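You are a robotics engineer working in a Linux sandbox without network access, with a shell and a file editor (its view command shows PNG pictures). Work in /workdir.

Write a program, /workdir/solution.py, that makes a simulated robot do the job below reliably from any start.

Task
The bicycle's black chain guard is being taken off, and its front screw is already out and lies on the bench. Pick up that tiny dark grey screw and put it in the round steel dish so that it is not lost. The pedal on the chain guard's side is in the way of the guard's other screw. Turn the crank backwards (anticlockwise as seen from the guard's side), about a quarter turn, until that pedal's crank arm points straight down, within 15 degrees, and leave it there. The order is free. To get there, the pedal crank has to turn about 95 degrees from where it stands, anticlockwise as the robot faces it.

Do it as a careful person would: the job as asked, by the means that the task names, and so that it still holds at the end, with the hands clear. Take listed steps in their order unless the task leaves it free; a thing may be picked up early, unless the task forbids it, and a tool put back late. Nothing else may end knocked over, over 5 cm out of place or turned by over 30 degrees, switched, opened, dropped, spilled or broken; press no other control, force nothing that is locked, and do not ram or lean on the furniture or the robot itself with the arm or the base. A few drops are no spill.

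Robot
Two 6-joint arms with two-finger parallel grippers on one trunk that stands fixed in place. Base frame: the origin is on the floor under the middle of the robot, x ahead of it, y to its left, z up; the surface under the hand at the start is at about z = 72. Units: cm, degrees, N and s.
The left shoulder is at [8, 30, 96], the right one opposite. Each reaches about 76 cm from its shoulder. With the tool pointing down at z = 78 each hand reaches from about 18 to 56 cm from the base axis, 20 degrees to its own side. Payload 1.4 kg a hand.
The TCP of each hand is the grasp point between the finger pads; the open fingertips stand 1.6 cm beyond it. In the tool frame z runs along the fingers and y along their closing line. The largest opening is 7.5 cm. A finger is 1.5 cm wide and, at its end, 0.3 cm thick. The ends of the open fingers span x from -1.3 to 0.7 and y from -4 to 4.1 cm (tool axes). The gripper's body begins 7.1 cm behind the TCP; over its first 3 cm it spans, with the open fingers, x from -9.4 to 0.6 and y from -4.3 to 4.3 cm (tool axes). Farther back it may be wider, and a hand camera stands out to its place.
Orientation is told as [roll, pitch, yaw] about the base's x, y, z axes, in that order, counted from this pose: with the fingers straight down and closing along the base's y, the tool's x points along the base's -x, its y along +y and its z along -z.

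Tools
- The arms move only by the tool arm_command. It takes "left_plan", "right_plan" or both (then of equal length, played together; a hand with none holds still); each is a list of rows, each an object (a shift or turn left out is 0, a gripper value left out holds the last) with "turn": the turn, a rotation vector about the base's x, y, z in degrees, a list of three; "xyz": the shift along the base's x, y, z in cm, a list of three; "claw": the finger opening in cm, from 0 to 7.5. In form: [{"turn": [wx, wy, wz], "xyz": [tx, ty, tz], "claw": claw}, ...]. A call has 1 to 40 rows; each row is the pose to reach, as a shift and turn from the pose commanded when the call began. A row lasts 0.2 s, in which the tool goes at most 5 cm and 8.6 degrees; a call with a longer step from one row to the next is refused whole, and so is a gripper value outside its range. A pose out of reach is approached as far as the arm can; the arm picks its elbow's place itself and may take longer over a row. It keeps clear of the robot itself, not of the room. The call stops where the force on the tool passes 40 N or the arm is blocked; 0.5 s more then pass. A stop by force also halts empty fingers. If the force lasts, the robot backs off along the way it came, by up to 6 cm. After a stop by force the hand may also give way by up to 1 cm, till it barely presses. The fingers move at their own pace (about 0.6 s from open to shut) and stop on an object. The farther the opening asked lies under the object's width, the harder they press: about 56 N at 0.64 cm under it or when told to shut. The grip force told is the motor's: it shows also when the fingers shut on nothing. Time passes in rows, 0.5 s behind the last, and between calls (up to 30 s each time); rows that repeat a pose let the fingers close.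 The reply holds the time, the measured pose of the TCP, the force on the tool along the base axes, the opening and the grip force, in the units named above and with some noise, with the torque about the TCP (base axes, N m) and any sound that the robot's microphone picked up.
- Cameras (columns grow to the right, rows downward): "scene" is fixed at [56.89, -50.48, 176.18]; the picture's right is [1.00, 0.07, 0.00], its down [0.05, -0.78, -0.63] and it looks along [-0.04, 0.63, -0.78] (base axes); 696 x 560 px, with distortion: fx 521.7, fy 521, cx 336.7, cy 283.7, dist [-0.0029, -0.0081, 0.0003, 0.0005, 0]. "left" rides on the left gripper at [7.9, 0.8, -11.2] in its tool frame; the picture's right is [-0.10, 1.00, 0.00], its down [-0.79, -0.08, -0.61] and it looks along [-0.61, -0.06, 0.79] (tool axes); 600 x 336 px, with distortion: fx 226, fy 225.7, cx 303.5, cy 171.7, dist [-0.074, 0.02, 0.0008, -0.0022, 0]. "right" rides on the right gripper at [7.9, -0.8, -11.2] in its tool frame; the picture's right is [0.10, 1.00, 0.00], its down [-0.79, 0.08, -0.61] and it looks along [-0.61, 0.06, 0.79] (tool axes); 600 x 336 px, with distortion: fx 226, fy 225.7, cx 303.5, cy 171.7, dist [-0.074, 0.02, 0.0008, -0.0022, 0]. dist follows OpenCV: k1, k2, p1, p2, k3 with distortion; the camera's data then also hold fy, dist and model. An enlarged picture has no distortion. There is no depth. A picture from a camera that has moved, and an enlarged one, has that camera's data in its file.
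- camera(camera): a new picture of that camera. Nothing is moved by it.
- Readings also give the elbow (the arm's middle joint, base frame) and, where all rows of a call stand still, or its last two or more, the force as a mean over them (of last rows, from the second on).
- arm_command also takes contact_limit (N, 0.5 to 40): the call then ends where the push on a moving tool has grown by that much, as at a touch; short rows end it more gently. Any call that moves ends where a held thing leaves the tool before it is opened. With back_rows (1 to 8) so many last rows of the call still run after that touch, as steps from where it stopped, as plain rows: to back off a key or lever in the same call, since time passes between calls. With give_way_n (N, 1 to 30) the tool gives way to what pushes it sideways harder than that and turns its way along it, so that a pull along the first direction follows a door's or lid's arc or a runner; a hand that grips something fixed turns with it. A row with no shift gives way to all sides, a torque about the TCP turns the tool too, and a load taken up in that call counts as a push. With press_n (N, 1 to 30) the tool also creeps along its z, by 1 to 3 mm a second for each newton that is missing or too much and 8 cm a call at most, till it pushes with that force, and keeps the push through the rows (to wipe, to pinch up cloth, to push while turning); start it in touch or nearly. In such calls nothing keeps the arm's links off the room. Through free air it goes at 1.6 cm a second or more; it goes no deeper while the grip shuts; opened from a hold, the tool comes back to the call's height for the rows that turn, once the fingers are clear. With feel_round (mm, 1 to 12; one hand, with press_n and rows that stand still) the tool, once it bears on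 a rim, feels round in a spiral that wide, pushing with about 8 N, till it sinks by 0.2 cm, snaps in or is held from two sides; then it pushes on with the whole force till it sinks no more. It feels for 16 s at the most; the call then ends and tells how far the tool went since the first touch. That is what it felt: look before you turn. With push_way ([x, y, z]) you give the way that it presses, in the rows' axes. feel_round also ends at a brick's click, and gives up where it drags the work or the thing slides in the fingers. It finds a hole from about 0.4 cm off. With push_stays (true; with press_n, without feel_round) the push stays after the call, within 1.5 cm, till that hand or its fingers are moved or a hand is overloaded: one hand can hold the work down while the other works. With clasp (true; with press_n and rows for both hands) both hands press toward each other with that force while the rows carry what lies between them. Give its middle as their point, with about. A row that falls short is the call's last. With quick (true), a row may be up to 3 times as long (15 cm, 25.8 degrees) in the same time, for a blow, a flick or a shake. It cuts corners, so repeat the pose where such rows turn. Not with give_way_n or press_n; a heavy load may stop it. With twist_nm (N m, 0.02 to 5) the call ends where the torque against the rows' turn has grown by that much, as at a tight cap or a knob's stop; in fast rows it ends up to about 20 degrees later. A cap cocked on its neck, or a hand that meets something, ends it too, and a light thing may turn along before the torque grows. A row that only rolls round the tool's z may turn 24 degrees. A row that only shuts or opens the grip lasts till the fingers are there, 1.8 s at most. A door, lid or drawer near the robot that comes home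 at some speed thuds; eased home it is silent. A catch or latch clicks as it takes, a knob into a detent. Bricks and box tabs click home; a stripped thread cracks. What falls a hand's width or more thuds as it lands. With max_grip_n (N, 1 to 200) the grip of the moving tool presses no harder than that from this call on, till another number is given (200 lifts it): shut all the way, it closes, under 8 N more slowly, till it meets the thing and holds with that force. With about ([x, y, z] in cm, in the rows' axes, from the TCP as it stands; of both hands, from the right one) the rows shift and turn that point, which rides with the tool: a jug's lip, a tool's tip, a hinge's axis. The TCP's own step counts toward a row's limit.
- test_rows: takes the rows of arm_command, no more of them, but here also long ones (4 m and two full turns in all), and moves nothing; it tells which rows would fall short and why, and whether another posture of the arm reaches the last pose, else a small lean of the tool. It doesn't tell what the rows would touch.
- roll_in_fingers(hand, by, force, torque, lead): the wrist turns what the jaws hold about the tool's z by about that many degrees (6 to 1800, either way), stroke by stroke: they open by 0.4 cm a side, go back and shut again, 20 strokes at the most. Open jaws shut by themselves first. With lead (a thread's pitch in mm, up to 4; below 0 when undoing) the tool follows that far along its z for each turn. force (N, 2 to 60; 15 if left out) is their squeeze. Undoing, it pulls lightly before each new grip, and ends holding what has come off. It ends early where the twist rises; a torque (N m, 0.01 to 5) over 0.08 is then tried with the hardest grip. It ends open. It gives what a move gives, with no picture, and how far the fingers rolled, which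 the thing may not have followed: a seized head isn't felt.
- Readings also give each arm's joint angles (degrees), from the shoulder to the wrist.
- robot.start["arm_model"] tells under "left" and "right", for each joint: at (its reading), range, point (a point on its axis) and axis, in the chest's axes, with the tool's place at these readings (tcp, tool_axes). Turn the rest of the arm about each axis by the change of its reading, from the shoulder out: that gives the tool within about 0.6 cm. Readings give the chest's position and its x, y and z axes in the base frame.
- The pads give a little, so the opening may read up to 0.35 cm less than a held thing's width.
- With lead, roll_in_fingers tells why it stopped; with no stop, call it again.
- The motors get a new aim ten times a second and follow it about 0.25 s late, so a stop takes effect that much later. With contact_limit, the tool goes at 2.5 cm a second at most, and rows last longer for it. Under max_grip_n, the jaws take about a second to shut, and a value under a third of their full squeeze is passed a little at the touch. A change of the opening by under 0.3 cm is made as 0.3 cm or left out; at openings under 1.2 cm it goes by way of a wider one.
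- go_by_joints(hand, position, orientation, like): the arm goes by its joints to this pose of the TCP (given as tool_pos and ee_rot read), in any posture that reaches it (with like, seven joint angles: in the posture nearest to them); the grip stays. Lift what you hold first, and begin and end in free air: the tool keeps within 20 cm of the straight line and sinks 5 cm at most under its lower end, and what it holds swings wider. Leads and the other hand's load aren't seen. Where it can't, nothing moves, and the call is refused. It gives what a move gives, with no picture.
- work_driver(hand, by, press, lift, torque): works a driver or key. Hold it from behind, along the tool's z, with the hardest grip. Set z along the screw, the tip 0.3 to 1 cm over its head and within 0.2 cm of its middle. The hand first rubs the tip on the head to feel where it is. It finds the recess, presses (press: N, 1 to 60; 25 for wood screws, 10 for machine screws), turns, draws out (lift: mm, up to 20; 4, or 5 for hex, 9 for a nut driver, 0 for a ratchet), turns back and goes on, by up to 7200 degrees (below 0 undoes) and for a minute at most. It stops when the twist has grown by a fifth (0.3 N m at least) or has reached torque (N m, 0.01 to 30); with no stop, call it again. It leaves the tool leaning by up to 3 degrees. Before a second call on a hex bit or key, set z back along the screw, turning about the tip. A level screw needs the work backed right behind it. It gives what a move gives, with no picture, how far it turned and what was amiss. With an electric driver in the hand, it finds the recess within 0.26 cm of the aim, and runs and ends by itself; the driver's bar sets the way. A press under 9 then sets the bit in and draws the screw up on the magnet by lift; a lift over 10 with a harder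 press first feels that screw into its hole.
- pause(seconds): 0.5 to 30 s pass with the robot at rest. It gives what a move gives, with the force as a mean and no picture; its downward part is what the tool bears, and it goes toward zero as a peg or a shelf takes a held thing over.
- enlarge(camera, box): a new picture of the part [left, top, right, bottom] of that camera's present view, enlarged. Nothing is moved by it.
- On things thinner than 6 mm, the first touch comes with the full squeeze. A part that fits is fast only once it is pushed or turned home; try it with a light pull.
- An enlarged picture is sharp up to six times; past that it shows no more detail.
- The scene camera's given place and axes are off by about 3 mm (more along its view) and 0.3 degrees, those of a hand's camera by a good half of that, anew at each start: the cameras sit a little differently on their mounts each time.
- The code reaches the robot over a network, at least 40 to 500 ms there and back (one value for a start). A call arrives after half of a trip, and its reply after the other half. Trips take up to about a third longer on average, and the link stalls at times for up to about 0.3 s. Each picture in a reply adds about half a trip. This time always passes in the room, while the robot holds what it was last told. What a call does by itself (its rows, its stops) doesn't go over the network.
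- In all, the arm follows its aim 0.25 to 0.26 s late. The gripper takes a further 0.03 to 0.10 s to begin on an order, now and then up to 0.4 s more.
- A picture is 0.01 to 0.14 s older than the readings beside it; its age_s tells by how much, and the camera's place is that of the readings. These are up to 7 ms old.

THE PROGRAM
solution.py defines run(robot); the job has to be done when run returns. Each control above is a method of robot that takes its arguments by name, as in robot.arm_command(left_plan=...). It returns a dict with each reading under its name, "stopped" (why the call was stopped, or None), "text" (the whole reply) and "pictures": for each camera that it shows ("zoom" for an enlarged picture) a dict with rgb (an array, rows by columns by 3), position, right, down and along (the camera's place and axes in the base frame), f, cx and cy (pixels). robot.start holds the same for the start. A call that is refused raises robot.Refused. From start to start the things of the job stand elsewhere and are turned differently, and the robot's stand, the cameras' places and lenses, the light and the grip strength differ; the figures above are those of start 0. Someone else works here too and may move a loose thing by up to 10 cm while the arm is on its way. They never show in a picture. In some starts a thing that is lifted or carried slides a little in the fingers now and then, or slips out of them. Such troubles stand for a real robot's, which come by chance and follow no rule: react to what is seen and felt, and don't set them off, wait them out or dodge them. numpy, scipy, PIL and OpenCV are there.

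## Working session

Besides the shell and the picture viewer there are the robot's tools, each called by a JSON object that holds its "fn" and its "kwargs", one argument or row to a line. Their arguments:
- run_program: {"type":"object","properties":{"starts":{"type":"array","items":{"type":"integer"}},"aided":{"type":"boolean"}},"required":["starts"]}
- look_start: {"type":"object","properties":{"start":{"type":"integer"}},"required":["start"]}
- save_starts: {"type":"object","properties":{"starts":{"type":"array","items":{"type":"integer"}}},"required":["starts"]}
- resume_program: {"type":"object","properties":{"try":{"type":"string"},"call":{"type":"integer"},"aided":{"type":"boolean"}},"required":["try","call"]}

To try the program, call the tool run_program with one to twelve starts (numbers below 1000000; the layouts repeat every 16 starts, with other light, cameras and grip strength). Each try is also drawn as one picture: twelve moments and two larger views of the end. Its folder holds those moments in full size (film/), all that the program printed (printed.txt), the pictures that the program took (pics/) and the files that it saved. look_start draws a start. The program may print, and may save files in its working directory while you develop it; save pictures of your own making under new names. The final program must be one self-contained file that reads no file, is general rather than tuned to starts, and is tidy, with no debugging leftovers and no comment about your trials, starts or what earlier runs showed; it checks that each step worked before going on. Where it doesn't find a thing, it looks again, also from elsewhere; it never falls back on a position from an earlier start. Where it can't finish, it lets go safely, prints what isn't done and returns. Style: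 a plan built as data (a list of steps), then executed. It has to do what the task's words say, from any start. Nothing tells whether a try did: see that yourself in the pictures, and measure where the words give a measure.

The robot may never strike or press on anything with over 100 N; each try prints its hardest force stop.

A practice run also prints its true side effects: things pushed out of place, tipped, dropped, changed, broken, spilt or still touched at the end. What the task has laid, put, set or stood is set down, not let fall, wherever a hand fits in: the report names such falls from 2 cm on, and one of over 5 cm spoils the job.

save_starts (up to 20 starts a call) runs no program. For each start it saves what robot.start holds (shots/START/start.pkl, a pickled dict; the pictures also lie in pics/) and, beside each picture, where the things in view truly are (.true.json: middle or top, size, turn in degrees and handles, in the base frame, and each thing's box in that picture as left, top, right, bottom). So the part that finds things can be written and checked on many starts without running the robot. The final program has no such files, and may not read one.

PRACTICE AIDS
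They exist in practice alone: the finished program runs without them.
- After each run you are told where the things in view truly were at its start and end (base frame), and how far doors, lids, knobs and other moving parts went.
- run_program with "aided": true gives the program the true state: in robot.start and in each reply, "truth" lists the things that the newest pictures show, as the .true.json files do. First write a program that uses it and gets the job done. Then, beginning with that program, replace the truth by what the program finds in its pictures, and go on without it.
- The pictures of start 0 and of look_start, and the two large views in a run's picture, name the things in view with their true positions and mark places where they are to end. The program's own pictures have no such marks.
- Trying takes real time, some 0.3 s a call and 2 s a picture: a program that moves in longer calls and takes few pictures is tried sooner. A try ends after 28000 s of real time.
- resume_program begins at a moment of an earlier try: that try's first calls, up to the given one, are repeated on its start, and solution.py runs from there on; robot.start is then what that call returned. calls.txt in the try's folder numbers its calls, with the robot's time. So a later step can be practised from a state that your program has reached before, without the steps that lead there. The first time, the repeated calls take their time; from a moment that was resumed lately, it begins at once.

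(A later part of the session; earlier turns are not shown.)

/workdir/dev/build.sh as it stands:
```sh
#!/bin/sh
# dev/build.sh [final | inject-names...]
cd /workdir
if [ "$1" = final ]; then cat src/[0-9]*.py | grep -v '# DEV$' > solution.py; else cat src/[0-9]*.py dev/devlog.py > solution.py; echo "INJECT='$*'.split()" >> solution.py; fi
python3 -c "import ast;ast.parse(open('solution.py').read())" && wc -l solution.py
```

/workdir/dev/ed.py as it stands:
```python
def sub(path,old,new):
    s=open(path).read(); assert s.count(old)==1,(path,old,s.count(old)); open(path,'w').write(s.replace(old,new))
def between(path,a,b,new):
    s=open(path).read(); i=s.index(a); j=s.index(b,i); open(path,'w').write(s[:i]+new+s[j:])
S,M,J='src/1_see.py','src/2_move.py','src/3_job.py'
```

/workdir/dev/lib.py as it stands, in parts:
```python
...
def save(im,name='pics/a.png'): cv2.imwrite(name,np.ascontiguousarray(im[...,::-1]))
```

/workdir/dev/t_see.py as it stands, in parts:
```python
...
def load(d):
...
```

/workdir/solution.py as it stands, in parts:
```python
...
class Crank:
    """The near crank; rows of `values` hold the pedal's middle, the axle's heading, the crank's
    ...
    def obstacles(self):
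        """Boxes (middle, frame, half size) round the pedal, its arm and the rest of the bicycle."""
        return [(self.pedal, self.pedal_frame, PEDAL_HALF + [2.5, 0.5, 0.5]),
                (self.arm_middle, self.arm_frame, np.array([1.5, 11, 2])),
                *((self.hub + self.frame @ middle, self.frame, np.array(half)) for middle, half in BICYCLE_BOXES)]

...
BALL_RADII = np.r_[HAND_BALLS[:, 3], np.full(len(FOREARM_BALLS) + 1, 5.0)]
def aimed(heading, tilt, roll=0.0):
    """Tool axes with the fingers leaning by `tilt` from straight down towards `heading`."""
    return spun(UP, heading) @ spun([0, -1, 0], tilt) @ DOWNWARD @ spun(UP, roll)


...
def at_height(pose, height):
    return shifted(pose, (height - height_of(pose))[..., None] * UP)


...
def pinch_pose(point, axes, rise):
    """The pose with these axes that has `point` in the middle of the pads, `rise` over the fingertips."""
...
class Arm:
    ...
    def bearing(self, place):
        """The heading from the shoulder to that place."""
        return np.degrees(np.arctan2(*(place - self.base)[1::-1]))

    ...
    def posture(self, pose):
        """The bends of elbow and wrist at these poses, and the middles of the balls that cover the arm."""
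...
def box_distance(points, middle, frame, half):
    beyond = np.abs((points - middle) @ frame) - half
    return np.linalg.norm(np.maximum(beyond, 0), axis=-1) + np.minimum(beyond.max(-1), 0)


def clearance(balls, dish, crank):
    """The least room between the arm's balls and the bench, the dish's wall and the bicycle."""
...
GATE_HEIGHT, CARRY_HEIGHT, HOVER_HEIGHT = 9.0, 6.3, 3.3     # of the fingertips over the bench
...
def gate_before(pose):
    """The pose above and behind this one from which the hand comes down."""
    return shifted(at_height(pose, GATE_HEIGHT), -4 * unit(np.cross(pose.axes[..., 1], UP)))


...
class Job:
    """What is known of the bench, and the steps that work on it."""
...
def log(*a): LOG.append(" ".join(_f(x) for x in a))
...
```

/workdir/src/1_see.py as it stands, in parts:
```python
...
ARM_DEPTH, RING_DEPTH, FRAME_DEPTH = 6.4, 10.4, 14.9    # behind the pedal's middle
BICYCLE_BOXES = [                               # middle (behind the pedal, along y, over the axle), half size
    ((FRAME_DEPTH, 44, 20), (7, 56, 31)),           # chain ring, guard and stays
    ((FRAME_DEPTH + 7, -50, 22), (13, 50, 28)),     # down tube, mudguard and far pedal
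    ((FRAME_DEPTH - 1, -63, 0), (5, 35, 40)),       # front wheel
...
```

```bash
cd /workdir && grep -v '^fit\|  view\|^look\|^cranks' runs/023_start13/log.txt | awk '/STEP plan_pick/{c++} c>=1 && c<=2' | head -90
```

```text
STEP plan_pick
pinch left [67.07 -2.87 73.3 ] swing -80.00 tilt 10.00 rating -inf bend 0.00 room -3.92
pinch right [67.07 -2.87 73.3 ] swing 0.00 tilt 50.00 rating 1.16 bend 33.23 room 0.79
pinch right [ 53.2 -23.4 74.75] swing 0.00 tilt 45.00 rating 1.78 bend 103.39 room 2.51
STEP approach_screw
 l 44 [ 24.12 30.05 100.08] toe 26.42 lag [-0.12 -0.05 -0.08] F [-1 -1 -1] w 7.50  
 r 46 [ 24.09 -30.01 100.02] toe 26.36 lag [-0.09 0.01 -0.02] F [1 0 0] w 7.50  
 r 48 [ 24.07 -29.98 100.04] toe 26.38 lag [-0.07 -0.02 -0.04] F [1 1 0] w 3.04  
 r 53 [63.05 -4.89 83.09] toe 9.61 lag [-0.15 0.17 -0.6 ] F [-11 -6 0] w 3.04  
dish 53.20 -23.40 [0. 0.85] [0.31 0.58]
TRUTH steel parts dish error [ 0.2 0.5 -2.1] true [53.00 -23.90 74.10] 0
agreed 4 standing 3.44 lying 1.97 30 spread [0.11 0.2 0.18 0.11]
TRUTH front guard screw error [ 0.12 0.51 -0.7 ] true [66.70 -3.30 72.70] 0
STEP straddle_screw
 r 59 [66.39 -3.14 77.54] toe 4.05 lag [-0.09 0.12 -0.75] F [-3 -2 1] w 3.04  
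dish 53.20 -23.40 [0. 0.84] [0.31 0.64]
TRUTH steel parts dish error [ 0.2 0.5 -2.1] true [53.00 -23.90 74.10] 0
agreed 5 standing 4.33 lying 2.59 30 spread [0.09 0.21 0.2 0.09 0.09]
TRUTH front guard screw error [ 0.11 0.51 -0.7 ] true [66.70 -3.30 72.70] 0
 r 64 [66.58 -2.96 76.16] toe 2.69 lag [-0.37 0.06 -1.03] F [0 0 2] w 3.04  
miss [-0.28 0.06 -2.48]
 r 65 [66.36 -3.02 74.65] toe 1.18 lag [-0.43 0.06 -1.09] F [ 0 -1 2] w 3.04  
miss [-0.06 0.03 -0.97]
 r 67 [66.22 -3.01 73.62] toe 0.15 lag [-0.36 0.05 -1.03] F [-2 -2 2] w 3.04  
miss [ 0.07 -0.04 0.06]
STEP lift_screw
 r 73 [66.33 -2.99 73.65] toe 0.18 lag [-0.45 -0.02 -1.05] F [-5 -3 2] w 0.83  
 r 76 [65.83 -3.23 77.66] toe 4.18 lag [0.05 0.22 1.06] F [ 5 2 -2] w 0.83  
 r 77 [66.09 -3.12 79.27] toe 5.78 lag [0.29 0.35 1.56] F [ 0 -1 -3] w 0.83  
INJECT lift
 r 80 [66.18 -3.05 79.51] toe 6.02 lag [0.2 0.28 1.32] F [ 4 1 -3] w 2.03  
 r 84 [66.18 -3.06 79.54] toe 6.05 lag [0.2 0.29 1.29] F [ 3 1 -3] w 0.00  
TROUBLE the fingers do not hold the screw
STEP get_clear
 r 86 [66.19 -3.04 79.58] toe 6.10 lag [0.19 0.27 1.25] F [ 1 0 -2] w 2.50  
 r 93 [ 24.05 -30. 99.72] toe 26.07 lag [-0.05 0. 0.28] F [ 0 2 -2] w 2.50  
STEP map_bench
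 l 94 [ 24.11 30.07 100.11] toe 26.45 lag [-0.11 -0.07 -0.11] F [ 0 -2 0] w 7.50  
 r 96 [ 24.06 -30. 99.74] toe 26.09 lag [-0.06 0. 0.26] F [ 0 2 -2] w 2.50  
 l 99 [ 31.83 16.05 103.98] toe 30.27 lag [ 0.17 -0.05 0.02] F [-2 3 -2] w 7.50  
 r 102 [ 31.91 -16.1 103.87] toe 30.17 lag [0.09 0.1 0.13] F [-5 -4 -5] w 2.50  
STEP locate_crank
 l 107 [ 33.05 32.14 119.89] toe 46.35 lag [-0.05 -0.14 0.11] F [-2 -2 -5] w 7.50  
 r 110 [ 32.08 -15.85 119.78] toe 46.25 lag [-0.08 -0.15 0.22] F [-2 0 -2] w 2.50  
crank [ 59.79 13.61 107.2 -0.49 4.95 36.11] [20.23 14.86 22.3 ]
TRUTH right pedal error [-0.01 0.61 0.1 ] true [59.80 13.00 107.10] 
STEP make_room
STEP locate_screw
 l 118 [ 31.99 16. 104.3 ] toe 30.60 lag [ 0.01 -0. -0.3 ] F [0 1 2] w 7.50  
 r 121 [ 31.89 -15.97 104.36] toe 30.65 lag [ 0.11 -0.03 -0.36] F [0 1 2] w 2.50  
dish 53.20 -23.40 [0.89 0.43 0.8 0.92 0.67 0.94] [0.61 0.27 0.52 0.55 0.60 0.65]
specks [[66.81 -2.79 72. ] [69.44 -4.3 72. ] [ 63.76 -54.5 72. ] [ 36.63 -13.22 72. ]] [0.44 0.89 0.02 0.00]
agreed 3 standing 1.33 lying 2.52 150 spread [0.12 0.08 0.04]
TRUTH steel parts dish error [ 0.2 0.5 -2.1] true [53.00 -23.90 74.10] 0
TRUTH front guard screw error [ 0.14 0.62 -0.4 ] true [69.30 -4.90 72.40] 78
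STEP plan_pick
pinch left [69.2 -4.14 72.47] swing -80.00 tilt 10.00 rating -inf bend 0.00 room -5.00
pinch right [69.2 -4.14 72.47] swing -80.00 tilt 10.00 rating -inf bend 0.00 room -8.24
TROUBLE no arm reaches the screw
STEP get_clear
STEP map_bench
 l 138 [ 24.41 30.07 100.22] toe 26.56 lag [-0.41 -0.07 -0.22] F [2 0 2] w 7.50  
 r 141 [ 24.16 -30.13 100.25] toe 26.59 lag [-0.16 0.13 -0.25] F [ 1 -1 1] w 2.50  
 l 144 [ 32.92 33.99 101.87] toe 28.16 lag [0.08 0.01 0.13] F [-4 0 -4] w 7.50  
 r 146 [ 32.9 -34. 101.89] toe 28.18 lag [ 0.1 -0. 0.11] F [-4 1 -3] w 2.50  
STEP locate_crank
 l 152 [ 32.05 17.98 120. ] toe 46.47 lag [-0.05 0.02 -0. ] F [-1 3 -6] w 7.50  
 r 154 [ 33.07 -25.18 120.07] toe 46.54 lag [-0.07 0.18 -0.07] F [ 0 -1 -1] w 2.50  
crank [ 59.84 13.63 107.01 -0.86 3.99 36.15] [21.43 20.46 20.8 ]
TRUTH right pedal error [ 0.04 0.63 -0.09] true [59.80 13.00 107.10] 
STEP make_room
STEP locate_screw
 l 163 [ 32.97 33.92 102.33] toe 28.62 lag [ 0.03 0.08 -0.33] F [ 0 -1 3] w 7.50  
 r 166 [ 33.02 -33.94 102.4 ] toe 28.69 lag [-0.02 -0.06 -0.4 ] F [0 2 2] w 2.50  
dish 53.20 -23.40 [0.89 0.43 0.75 0.87 0.67 0.89] [0.62 0.28 0.44 0.55 0.51 0.62]
specks [[69.44 -4.28 72. ] [ 63.46 -54.55 72. ]] [0.60 0.00]
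agreed 3 standing 1.16 lying 2.31 150 spread [0.08 0.08 0.11]
TRUTH steel parts dish error [ 0.2 0.5 -2.1] true [53.00 -23.90 74.10] 0
TRUTH front guard screw error [ 0.09 0.65 -0.4 ] true [69.30 -4.90 72.40] 78
```

View /workdir/runs/023_start13/film.png

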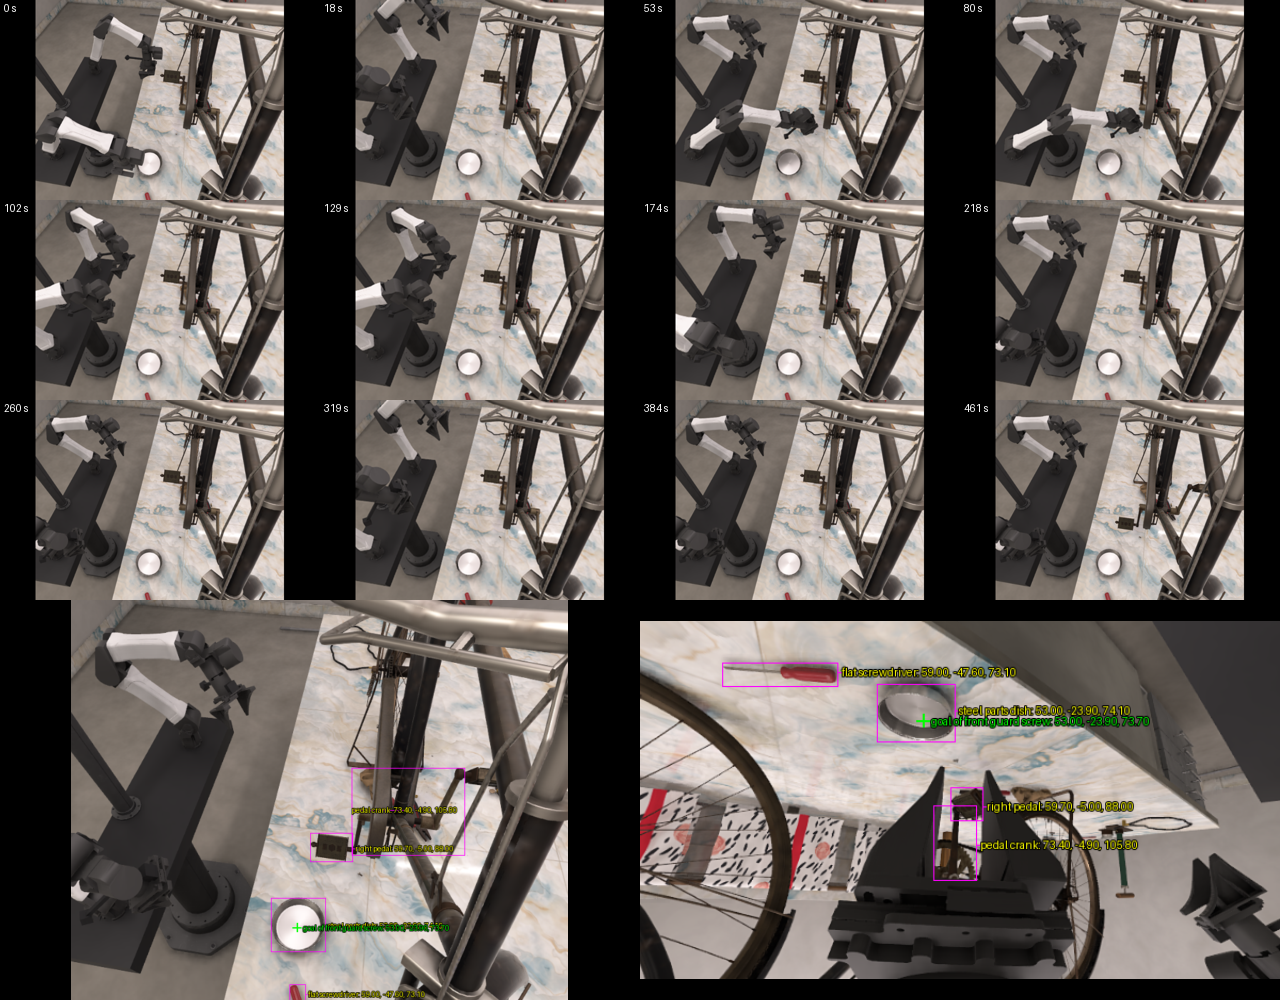

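```bash
cd /workdir && cat dev/t_map.py; cat dev/lib.py | head -60; cat dev/vv.py; python3 dev/vv.py runs/023_start13 3 560 crank >/dev/null; python3 - <<'EOF'
from PIL import Image
im=Image.open('/workdir/pics/a.png'); print(im.size); im.crop((0,0,im.size[0],min(im.size[1],1100))).save('/workdir/pics/a.png')
EOF
```

```text
import json,pickle,sys,time
exec(open('solution.py').read())
from multiprocessing import Pool
class R: pass
r=R(); r.start=pickle.load(open('shots/9/start.pkl','rb'))
P=np.array([float(a) for a in sys.argv[2:5]])
def cell(a):
    x,y=a; j=Job(r); j.crank=Crank(np.r_[P,0,4.3,38]); s=''
    if sys.argv[1]=='dish':
        j.dish=np.array([x,y,72.])
        for arm in j.arms:
            st=at_height(Pose(np.array([x-8,y+6*arm.sign,80.]),aimed(0,30)),CARRY_HEIGHT)
            st=at_height(Pose(np.array([min(x-8,52),y+6*arm.sign,80.]),aimed(0,30)),CARRY_HEIGHT)
            s+=arm.side[0] if j.choose_landing(arm,st)[1]>-np.inf else '.'
    else:
        j.dish=np.array([50,-50 if y>-25 else 10,72.]); f=np.array([x,y,72.]); j.screw=Screw(f,f+1.3*UP,None,1) if sys.argv[1]=='stand' else Screw(f,f+.45*UP,0,1)
        point,rise=j.hold()
        for arm in j.arms:
            s+=arm.side[0] if j.choose_pinch(arm,[point],rise,lambda poses:[arm.rest,gate_before(poses),at_height(poses,HOVER_HEIGHT)])[1]>-np.inf else '.'
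    return s
xs=np.arange(78,35,-3); ys=np.arange(20,-36,-5)
res=Pool(4).map(cell,[(x,y) for x in xs for y in ys])
print('   ',' '.join(f'{y:3d}' for y in ys))
for i,x in enumerate(xs): print(x,' ',' '.join(f'{s:>3}' for s in res[i*len(ys):(i+1)*len(ys)]))
import pickle,glob,sys,time,json
exec(open('/workdir/solution.py').read())
def mk(d):
    v=View.__new__(View); v.__dict__.update(d); return v
def views(d):
    V,K=pickle.load(open(d+'/views.pkl','rb')); return [(t,mk(v),None if p is None else Pose(*p),T) for t,v,p,T in V]
def save(im,name='pics/a.png'): cv2.imwrite(name,np.ascontiguousarray(im[...,::-1]))
import sys,pickle,cv2,numpy as np
# vv.py rundir cols width items... (v12 = view, k3 = kept, tag name)
d=sys.argv[1]; cols=int(sys.argv[2]); w=int(sys.argv[3]); V,K=pickle.load(open(d+'/views.pkl','rb')); ims=[]
for a in sys.argv[4:]:
    if a[0]=='k' and a[1:].isdigit(): ims.append((a,K[int(a[1:])]))
    elif a[0]=='v' and a[1:].isdigit(): ims.append((a+' '+V[int(a[1:])][0],V[int(a[1:])][1]['rgb']))
    else: ims+=[(f'v{i} {v[0]}',v[1]['rgb']) for i,v in enumerate(V) if v[0]==a]
h=int(w*0.58); out=np.zeros((h*((len(ims)+cols-1)//cols),w*cols,3),np.uint8)
for i,(t,im) in enumerate(ims):
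    s=min(w/im.shape[1],h/im.shape[0]); im=cv2.resize(im,None,fx=s,fy=s,interpolation=cv2.INTER_AREA)[:h,:w].copy()
    cv2.putText(im,t,(2,12),0,0.45,(255,0,0),1); y,x=i//cols*h,i%cols*w; out[y:y+im.shape[0],x:x+im.shape[1]]=im
cv2.imwrite('pics/a.png',out[...,::-1])
(1680, 3240)
```

View /workdir/pics/a.png

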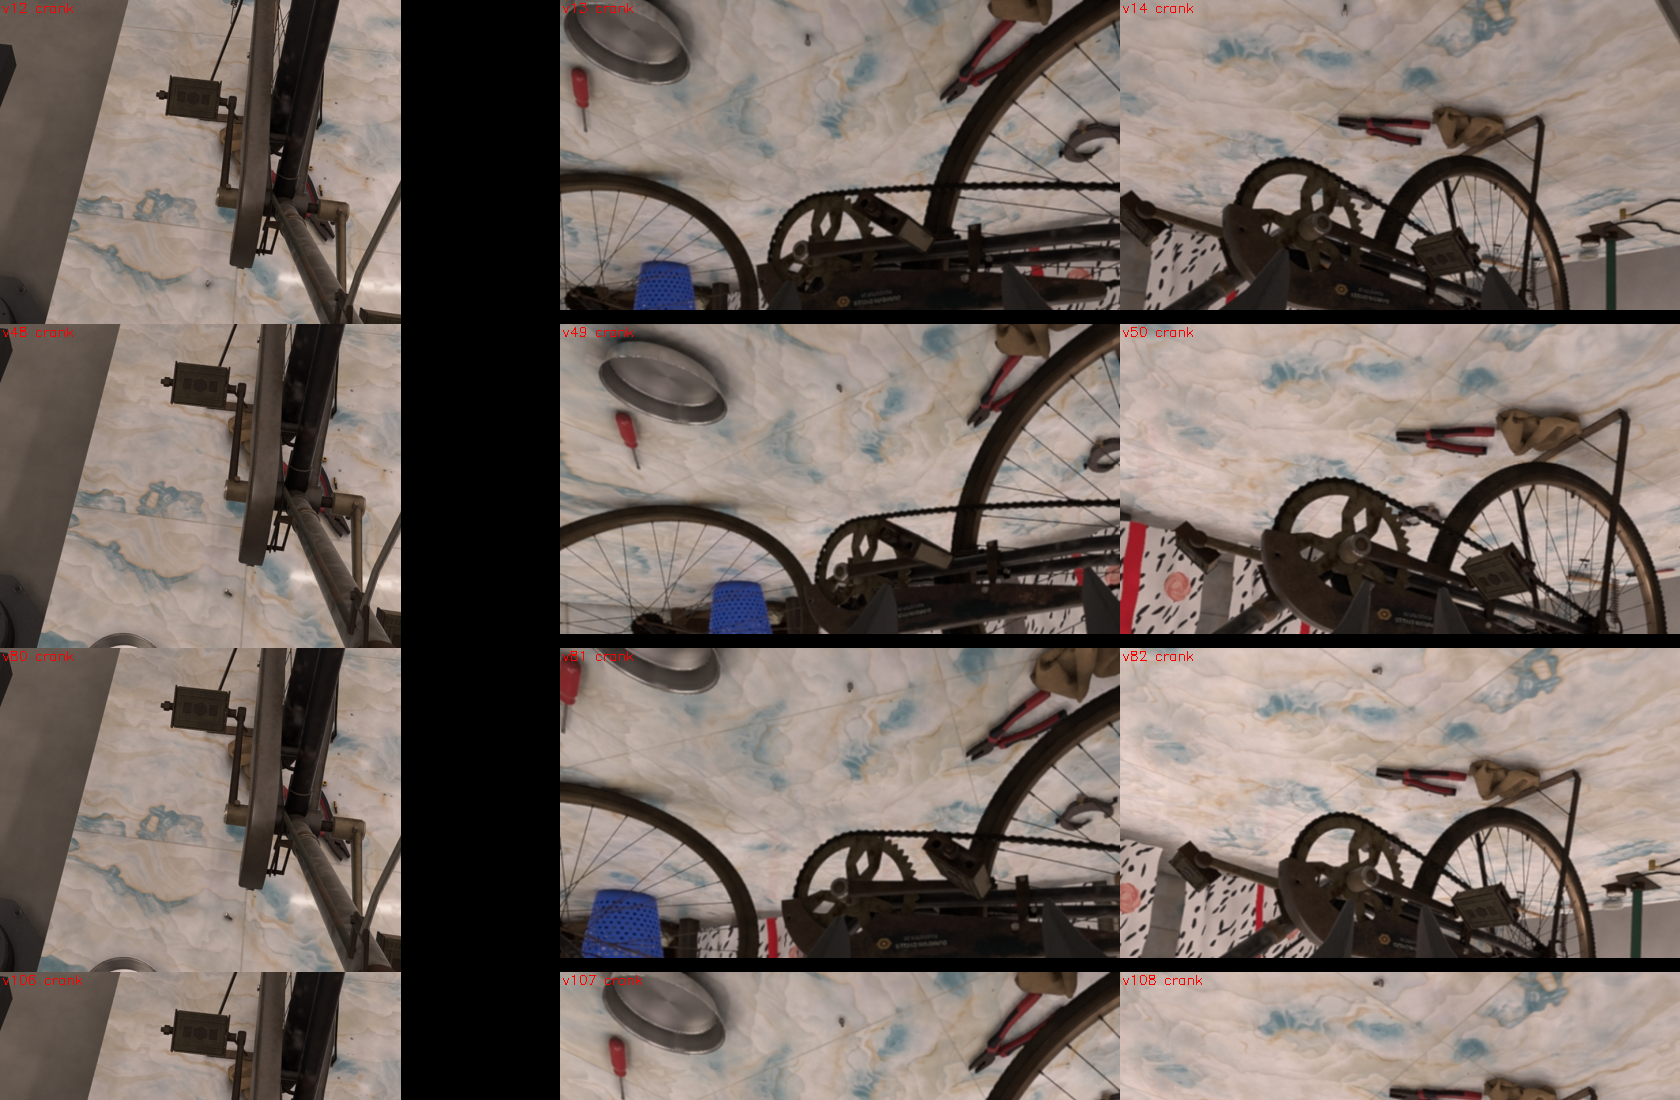

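```bash
cd /workdir && dev/build.sh final >/dev/null && cat > dev/t_why.py <<'EOF'
import pickle,sys
exec(open('solution.py').read())
class R: pass
r=R(); r.start=pickle.load(open('shots/9/start.pkl','rb'))
j=Job(r); j.crank=Crank(np.r_[59.8,13.6,107.1,-.5,4.5,36]); j.dish=np.array([53.2,-23.4,72]); arm=j.right
pt=np.array([float(a) for a in sys.argv[1:3]]+[72.47])
for sw in (-8,0,8):
  for tilt in (45,47.5,50):
    g=pinch_pose(pt,aimed(arm.bearing(pt)+sw,tilt),.45); s=''
    for p in (gate_before(g),at_height(g,6.3),at_height(g,HOVER_HEIGHT),g):
        e,w,b=arm.posture(p)
        D=np.array([box_distance(b,*box)-BALL_RADII for box in j.crank.obstacles()]); k=np.unravel_index(D.argmin(),D.shape)
        s+=f' | e{e:.0f} w{w:.0f} room {clearance(b,j.dish,j.crank):.1f} box{k[0]} ball{k[1]-len(BALL_RADII)} {D.min():.1f}'
    print(sw,tilt,s)
EOF
python3 dev/t_why.py 69.2 -4.14; python3 dev/t_map.py lie 59.8 13 107.1
```

```text
-8 45  | e41 w33 room -0.2 box1 ball-1 -0.2 | e0 w50 room -1.5 box2 ball-1 -1.5 | e0 w46 room -1.5 box2 ball-1 -1.5 | e0 w43 room -1.0 box2 ball-1 -1.0
-8 47.5  | e46 w27 room 0.6 box1 ball-1 0.6 | e16 w38 room -0.7 box2 ball-1 -0.7 | e18 w34 room -0.7 box2 ball-1 -0.7 | e17 w31 room -0.1 box2 ball-1 -0.1
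-8 50  | e51 w21 room 1.5 box1 ball-1 1.5 | e27 w30 room 0.1 box2 ball-1 0.1 | e27 w26 room 0.1 box2 ball-1 0.1 | e26 w23 room 0.6 box2 ball-1 0.7
0 45  | e42 w32 room -0.6 box1 ball-1 -0.6 | e0 w49 room -2.0 box2 ball-1 -2.0 | e0 w46 room -2.0 box2 ball-1 -2.0 | e0 w42 room -1.3 box2 ball-1 -1.3
0 47.5  | e48 w26 room 0.3 box1 ball-1 0.3 | e18 w37 room -1.2 box2 ball-1 -1.2 | e20 w33 room -1.2 box2 ball-1 -1.2 | e19 w30 room -0.5 box2 ball-1 -0.5
0 50  | e53 w20 room 1.2 box1 ball-1 1.2 | e28 w29 room -0.4 box2 ball-1 -0.4 | e29 w25 room -0.4 box2 ball-1 -0.4 | e28 w22 room 0.3 box2 ball-1 0.3
8 45  | e41 w33 room -0.3 box1 ball-1 -0.3 | e0 w50 room -2.6 box2 ball-1 -2.6 | e0 w46 room -2.6 box2 ball-1 -2.6 | e0 w43 room -1.8 box2 ball-1 -1.8
8 47.5  | e46 w27 room 0.4 box2 ball-43 0.4 | e16 w38 room -1.9 box2 ball-1 -1.9 | e18 w34 room -1.9 box2 ball-1 -1.9 | e17 w31 room -1.1 box2 ball-1 -1.1
8 50  | e51 w21 room 0.9 box2 ball-43 0.9 | e27 w30 room -1.1 box2 ball-1 -1.1 | e27 w26 room -1.1 box2 ball-1 -1.1 | e26 w23 room -0.3 box2 ball-1 -0.3
     20  15  10   5   0  -5 -10 -15 -20 -25 -30 -35
78    ..  ..  ..  ..  ..  ..  ..  ..  ..  ..  ..  ..
75    ..  ..  ..  ..  ..  ..  ..  ..  ..  ..  ..  ..
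72    ..  ..  ..  ..  ..  ..  ..  ..  ..  ..  ..  ..
69    l.  ..  ..  ..  ..  .r  .r  .r  .r  .r  .r  ..
66    l.  l.  l.  l.  lr  .r  .r  .r  .r  .r  .r  .r
63    l.  l.  l.  lr  lr  lr  .r  .r  .r  .r  .r  .r
60    l.  l.  lr  lr  lr  lr  lr  .r  .r  .r  .r  .r
57    l.  lr  lr  lr  lr  lr  lr  lr  .r  .r  .r  .r
54    lr  lr  lr  lr  lr  lr  lr  lr  lr  .r  .r  .r
51    lr  lr  lr  lr  lr  lr  lr  lr  lr  .r  .r  .r
48    lr  lr  lr  lr  lr  lr  lr  lr  lr  lr  .r  .r
45    lr  lr  lr  lr  lr  lr  lr  lr  lr  lr  .r  .r
42    lr  lr  lr  lr  lr  lr  lr  lr  lr  lr  .r  .r
39    lr  lr  lr  lr  lr  lr  lr  lr  lr  lr  lr  .r
36    lr  lr  lr  lr  lr  lr  lr  lr  lr  lr  lr  .r
```

```bash
cd /workdir && python3 - <<'EOF'
exec(open('dev/ed.py').read())
sub(S, '''    ((FRAME_DEPTH, 44, 20), (7, 56, 31)),           # chain ring, guard and stays
''', '''    ((FRAME_DEPTH, 44, 0), (5.2, 55, 11)),          # chain ring and chain
    ((FRAME_DEPTH, 44, 24), (7, 56, 27)),           # guard and stays
''')
EOF
dev/build.sh final >/dev/null; python3 dev/t_why.py 69.2 -4.14 | tail -7;  python3 dev/t_map.py lie 54.8 13 107.1 | head -10; dev/build.sh; grep -n "INJECT\|set_fingers\|claw" runs/023_start13/calls.txt | head; sed -n 30,50p runs/023_start13/calls.txt | cut -c1-150
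```

```text
-8 50  | e51 w21 room 1.5 box1 ball-1 1.5 | e27 w30 room 0.6 box1 ball-1 0.6 | e27 w26 room 1.9 box2 ball-1 1.9 | e26 w23 room 0.6 box2 ball-1 2.4
0 45  | e42 w32 room -0.6 box1 ball-1 -0.6 | e0 w49 room -0.9 box4 ball-1 -0.9 | e0 w46 room -0.2 box2 ball-1 -0.2 | e0 w42 room 0.2 box2 ball-1 0.2
0 47.5  | e48 w26 room 0.3 box1 ball-1 0.3 | e18 w37 room -0.1 box1 ball-1 -0.1 | e20 w33 room 0.6 box2 ball-1 0.6 | e19 w30 room 1.1 box2 ball-1 1.1
0 50  | e53 w20 room 1.2 box1 ball-1 1.2 | e28 w29 room 0.4 box1 ball-1 0.4 | e29 w25 room 1.4 box2 ball-1 1.4 | e28 w22 room 0.6 box2 ball-1 1.9
8 45  | e41 w33 room -0.3 box1 ball-1 -0.3 | e0 w50 room -1.5 box4 ball-1 -1.5 | e0 w46 room -0.8 box2 ball-1 -0.8 | e0 w43 room -0.3 box2 ball-1 -0.3
8 47.5  | e46 w27 room 0.5 box1 ball-1 0.5 | e16 w38 room -0.7 box4 ball-1 -0.7 | e18 w34 room -0.1 box2 ball-1 -0.1 | e17 w31 room 0.4 box2 ball-1 0.4
8 50  | e51 w21 room 1.4 box1 ball-1 1.4 | e27 w30 room 0.0 box4 ball-1 0.0 | e27 w26 room 0.7 box2 ball-1 0.7 | e26 w23 room 0.6 box2 ball-1 1.2
     20  15  10   5   0  -5 -10 -15 -20 -25 -30 -35
78    ..  ..  ..  ..  ..  ..  ..  ..  ..  ..  ..  ..
75    ..  ..  ..  ..  ..  ..  ..  ..  ..  ..  ..  ..
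72    ..  ..  ..  ..  ..  ..  ..  ..  ..  ..  ..  ..
69    ..  ..  ..  ..  ..  ..  ..  ..  ..  ..  ..  ..
66    ..  ..  ..  ..  .r  .r  .r  ..  .r  .r  ..  ..
63    l.  l.  ..  lr  lr  lr  .r  .r  .r  .r  .r  ..
60    l.  l.  lr  lr  lr  lr  lr  .r  .r  .r  .r  .r
57    l.  lr  lr  lr  lr  lr  lr  lr  .r  .r  .r  .r
54    l.  lr  lr  lr  lr  lr  lr  lr  lr  .r  .r  .r
1265 solution.py
30 44.3 s arm_command
31 45.6 s arm_command
32 48.4 s arm_command
33 53.0 s arm_command
34 53.4 s camera
35 55.3 s enlarge
36 56.0 s enlarge
37 58.8 s arm_command
38 59.1 s camera
39 61.1 s enlarge
40 61.8 s enlarge
41 63.5 s arm_command
42 65.4 s arm_command
43 66.8 s arm_command
44 67.2 s camera
45 69.1 s enlarge
46 73.2 s arm_command
47 75.7 s arm_command
48 77.3 s arm_command
49 80.0 s arm_command
50 83.5 s arm_command
```

```bash
cd /workdir && sed -n 50,60p runs/023_start13/calls.txt | cut -c1-150
```

```text
50 83.5 s arm_command
51 86.1 s arm_command
52 93.0 s arm_command
53 94.3 s arm_command
54 95.5 s arm_command
55 95.9 s camera
56 96.4 s enlarge
57 97.0 s enlarge
58 99.4 s arm_command
59 101.7 s arm_command
60 102.1 s camera
```

{"fn": "resume_program", "kwargs": {
  "try": "runs/023_start13",
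  "call": 54,
  "aided": true
}}

```text
start 13: the program ran to its end; ended at 96 s after 0 calls; force stops 0; side effects: front guard screw was let fall 4 cm into its place; picture: runs/024_start13/film.png
truly, at the start (base frame, cm): front guard screw middle [66.7, -3.3, 72.7], turned -139.0 degrees; steel parts dish middle [53.0, -23.9, 74.1], turned -168.0 degrees; pedal crank middle [73.4, -4.9, 105.8], turned to 44.0 degrees (shut 0.0, open 360.0); flat screwdriver middle [59.0, -47.6, 73.1], turned -60.0 degrees; right pedal middle [59.8, 13.0, 107.1], turned to -0.0 degrees (shut 0.0, open 360.0); brown rag middle [72.2, 31.2, 73.5], its own corners [[77.3, 33.5, 72.1], [74.8, 41.2, 72.0], [70.0, 32.9, 72.1], [78.1, 26.1, 72.1]], 25% lying open; bicycle stand middle [74.9, 43.4, 88.6], turned to -0.0 degrees (shut 0.0, open 72.0); rear sprocket middle [70.2, 45.2, 111.2], turned to 105.5 degrees (shut 0.0, open 360.0); lower bell crank middle [72.2, -11.2, 110.0], turned to -0.0 degrees (shut -1.0, open 5.0); rear brake stirrup middle [74.5, 9.6, 105.3], slid to -0.0 (shut 0.0, open 0.4); rear wheel middle [74.9, 45.1, 111.2], turned to 0.0 degrees (shut 0.0, open 360.0)
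truly, at the end (base frame, cm): front guard screw middle [69.3, -4.9, 72.4], turned -122.0 degrees; steel parts dish middle [53.0, -23.9, 74.1], turned -168.0 degrees; pedal crank middle [73.4, -4.9, 105.8], turned to 44.0 degrees (shut 0.0, open 360.0); right pedal middle [59.8, 13.0, 107.1], turned to -0.0 degrees (shut 0.0, open 360.0); flat screwdriver middle [59.0, -47.6, 73.1], turned -60.0 degrees
truly, parts that move: pedal crank turns from 0 (shut) to 360 (open) degrees: 44 at the start, 44 to 44 on the way, 44 at the end; right pedal turns from 0 (shut) to 360 (open) degrees: -0 at the start, -0 to -0 on the way, -0 at the end; bicycle stand turns from 0 (shut) to 72 (open) degrees: -0 at the start, -0 to -0 on the way, -0 at the end; rear sprocket turns from 0 (shut) to 360 (open) degrees: 105.5 at the start, 105.5 to 105.5 on the way, 105.5 at the end; lower bell crank turns from -1 (shut) to 5 (open) degrees: -0 at the start, -0 to -0 on the way, -0 at the end; rear brake stirrup slides from 0 (shut) to 4 (open) mm: -0 at the start, -0 to -0 on the way, -0 at the end; rear wheel turns from 0 (shut) to 360 (open) degrees: 0 at the start, 0 to 0 on the way, 0 at the end; long brake rod slides from -1 (shut) to 5 (open) mm: -0 at the start, -0 to -0 on the way, -0 at the end
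Traceback (most recent call last):
  File "solution.py", line 1255, in run
    try: _run(_Spy(robot))
         ~~~~^^^^^^^^^^^^^
  File "solution.py", line 1219, in run
    job = Job(robot)
  File "solution.py", line 773, in __init__
    self.scene = View(robot.start["pictures"]["scene"])
                      ~~~~~~~~~~~~~~~~~~~~~~~^^^^^^^^^
KeyError: 'scene'
```

{"fn": "resume_program", "kwargs": {
  "try": "runs/023_start13",
  "call": 55,
  "aided": true
}}

```text
start 13: the program ran to its end; ended at 280 s after 102 calls; force stops 0; side effects: none; picture: runs/025_start13/film.png
truly, at the start (base frame, cm): front guard screw middle [66.7, -3.3, 72.7], turned -139.0 degrees; steel parts dish middle [53.0, -23.9, 74.1], turned -168.0 degrees; pedal crank middle [73.4, -4.9, 105.8], turned to 44.0 degrees (shut 0.0, open 360.0); flat screwdriver middle [59.0, -47.6, 73.1], turned -60.0 degrees; right pedal middle [59.8, 13.0, 107.1], turned to -0.0 degrees (shut 0.0, open 360.0); brown rag middle [72.2, 31.2, 73.5], its own corners [[77.3, 33.5, 72.1], [74.8, 41.2, 72.0], [70.0, 32.9, 72.1], [78.1, 26.1, 72.1]], 25% lying open; bicycle stand middle [74.9, 43.4, 88.6], turned to -0.0 degrees (shut 0.0, open 72.0); rear sprocket middle [70.2, 45.2, 111.2], turned to 105.5 degrees (shut 0.0, open 360.0); lower bell crank middle [72.2, -11.2, 110.0], turned to -0.0 degrees (shut -1.0, open 5.0); rear brake stirrup middle [74.5, 9.6, 105.3], slid to -0.0 (shut 0.0, open 0.4); rear wheel middle [74.9, 45.1, 111.2], turned to 0.0 degrees (shut 0.0, open 360.0)
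truly, at the end (base frame, cm): front guard screw middle [53.2, -23.8, 73.8], turned -94.0 degrees; steel parts dish middle [53.0, -23.9, 74.1], turned -168.0 degrees; pedal crank middle [73.4, -4.9, 105.8], turned to -51.4 degrees (shut 0.0, open 360.0); flat screwdriver middle [59.0, -47.6, 73.1], turned -60.0 degrees; right pedal middle [59.7, -5.2, 88.0], turned to 94.4 degrees (shut 0.0, open 360.0)
truly, parts that move: pedal crank turns from 0 (shut) to 360 (open) degrees: 44 at the start, -51.4 to 44 on the way, -51.4 at the end; right pedal turns from 0 (shut) to 360 (open) degrees: -0 at the start, -0 to 94.4 on the way, 94.4 at the end; bicycle stand turns from 0 (shut) to 72 (open) degrees: -0 at the start, -0 to -0 on the way, -0 at the end; rear sprocket turns from 0 (shut) to 360 (open) degrees: 105.5 at the start, -123.4 to 105.5 on the way, -123.4 at the end; lower bell crank turns from -1 (shut) to 5 (open) degrees: -0 at the start, -0 to -0 on the way, -0 at the end; rear brake stirrup slides from 0 (shut) to 4 (open) mm: -0 at the start, -0 to -0 on the way, -0 at the end; rear wheel turns from 0 (shut) to 360 (open) degrees: 0 at the start, 0 to 0 on the way, 0 at the end; stand catch turns from 0 (shut) to 90 (open) degrees: -0 at the start, -0 to -0 on the way, -0 at the end
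The screw is in the dish and the crank points down.
```

```bash
cd /workdir && dev/build.sh final && cp solution.py dev/final_v2.py && grep -c "DEV\|log(\|inject\|keep_" solution.py
```

```text
1183 solution.py
4
```

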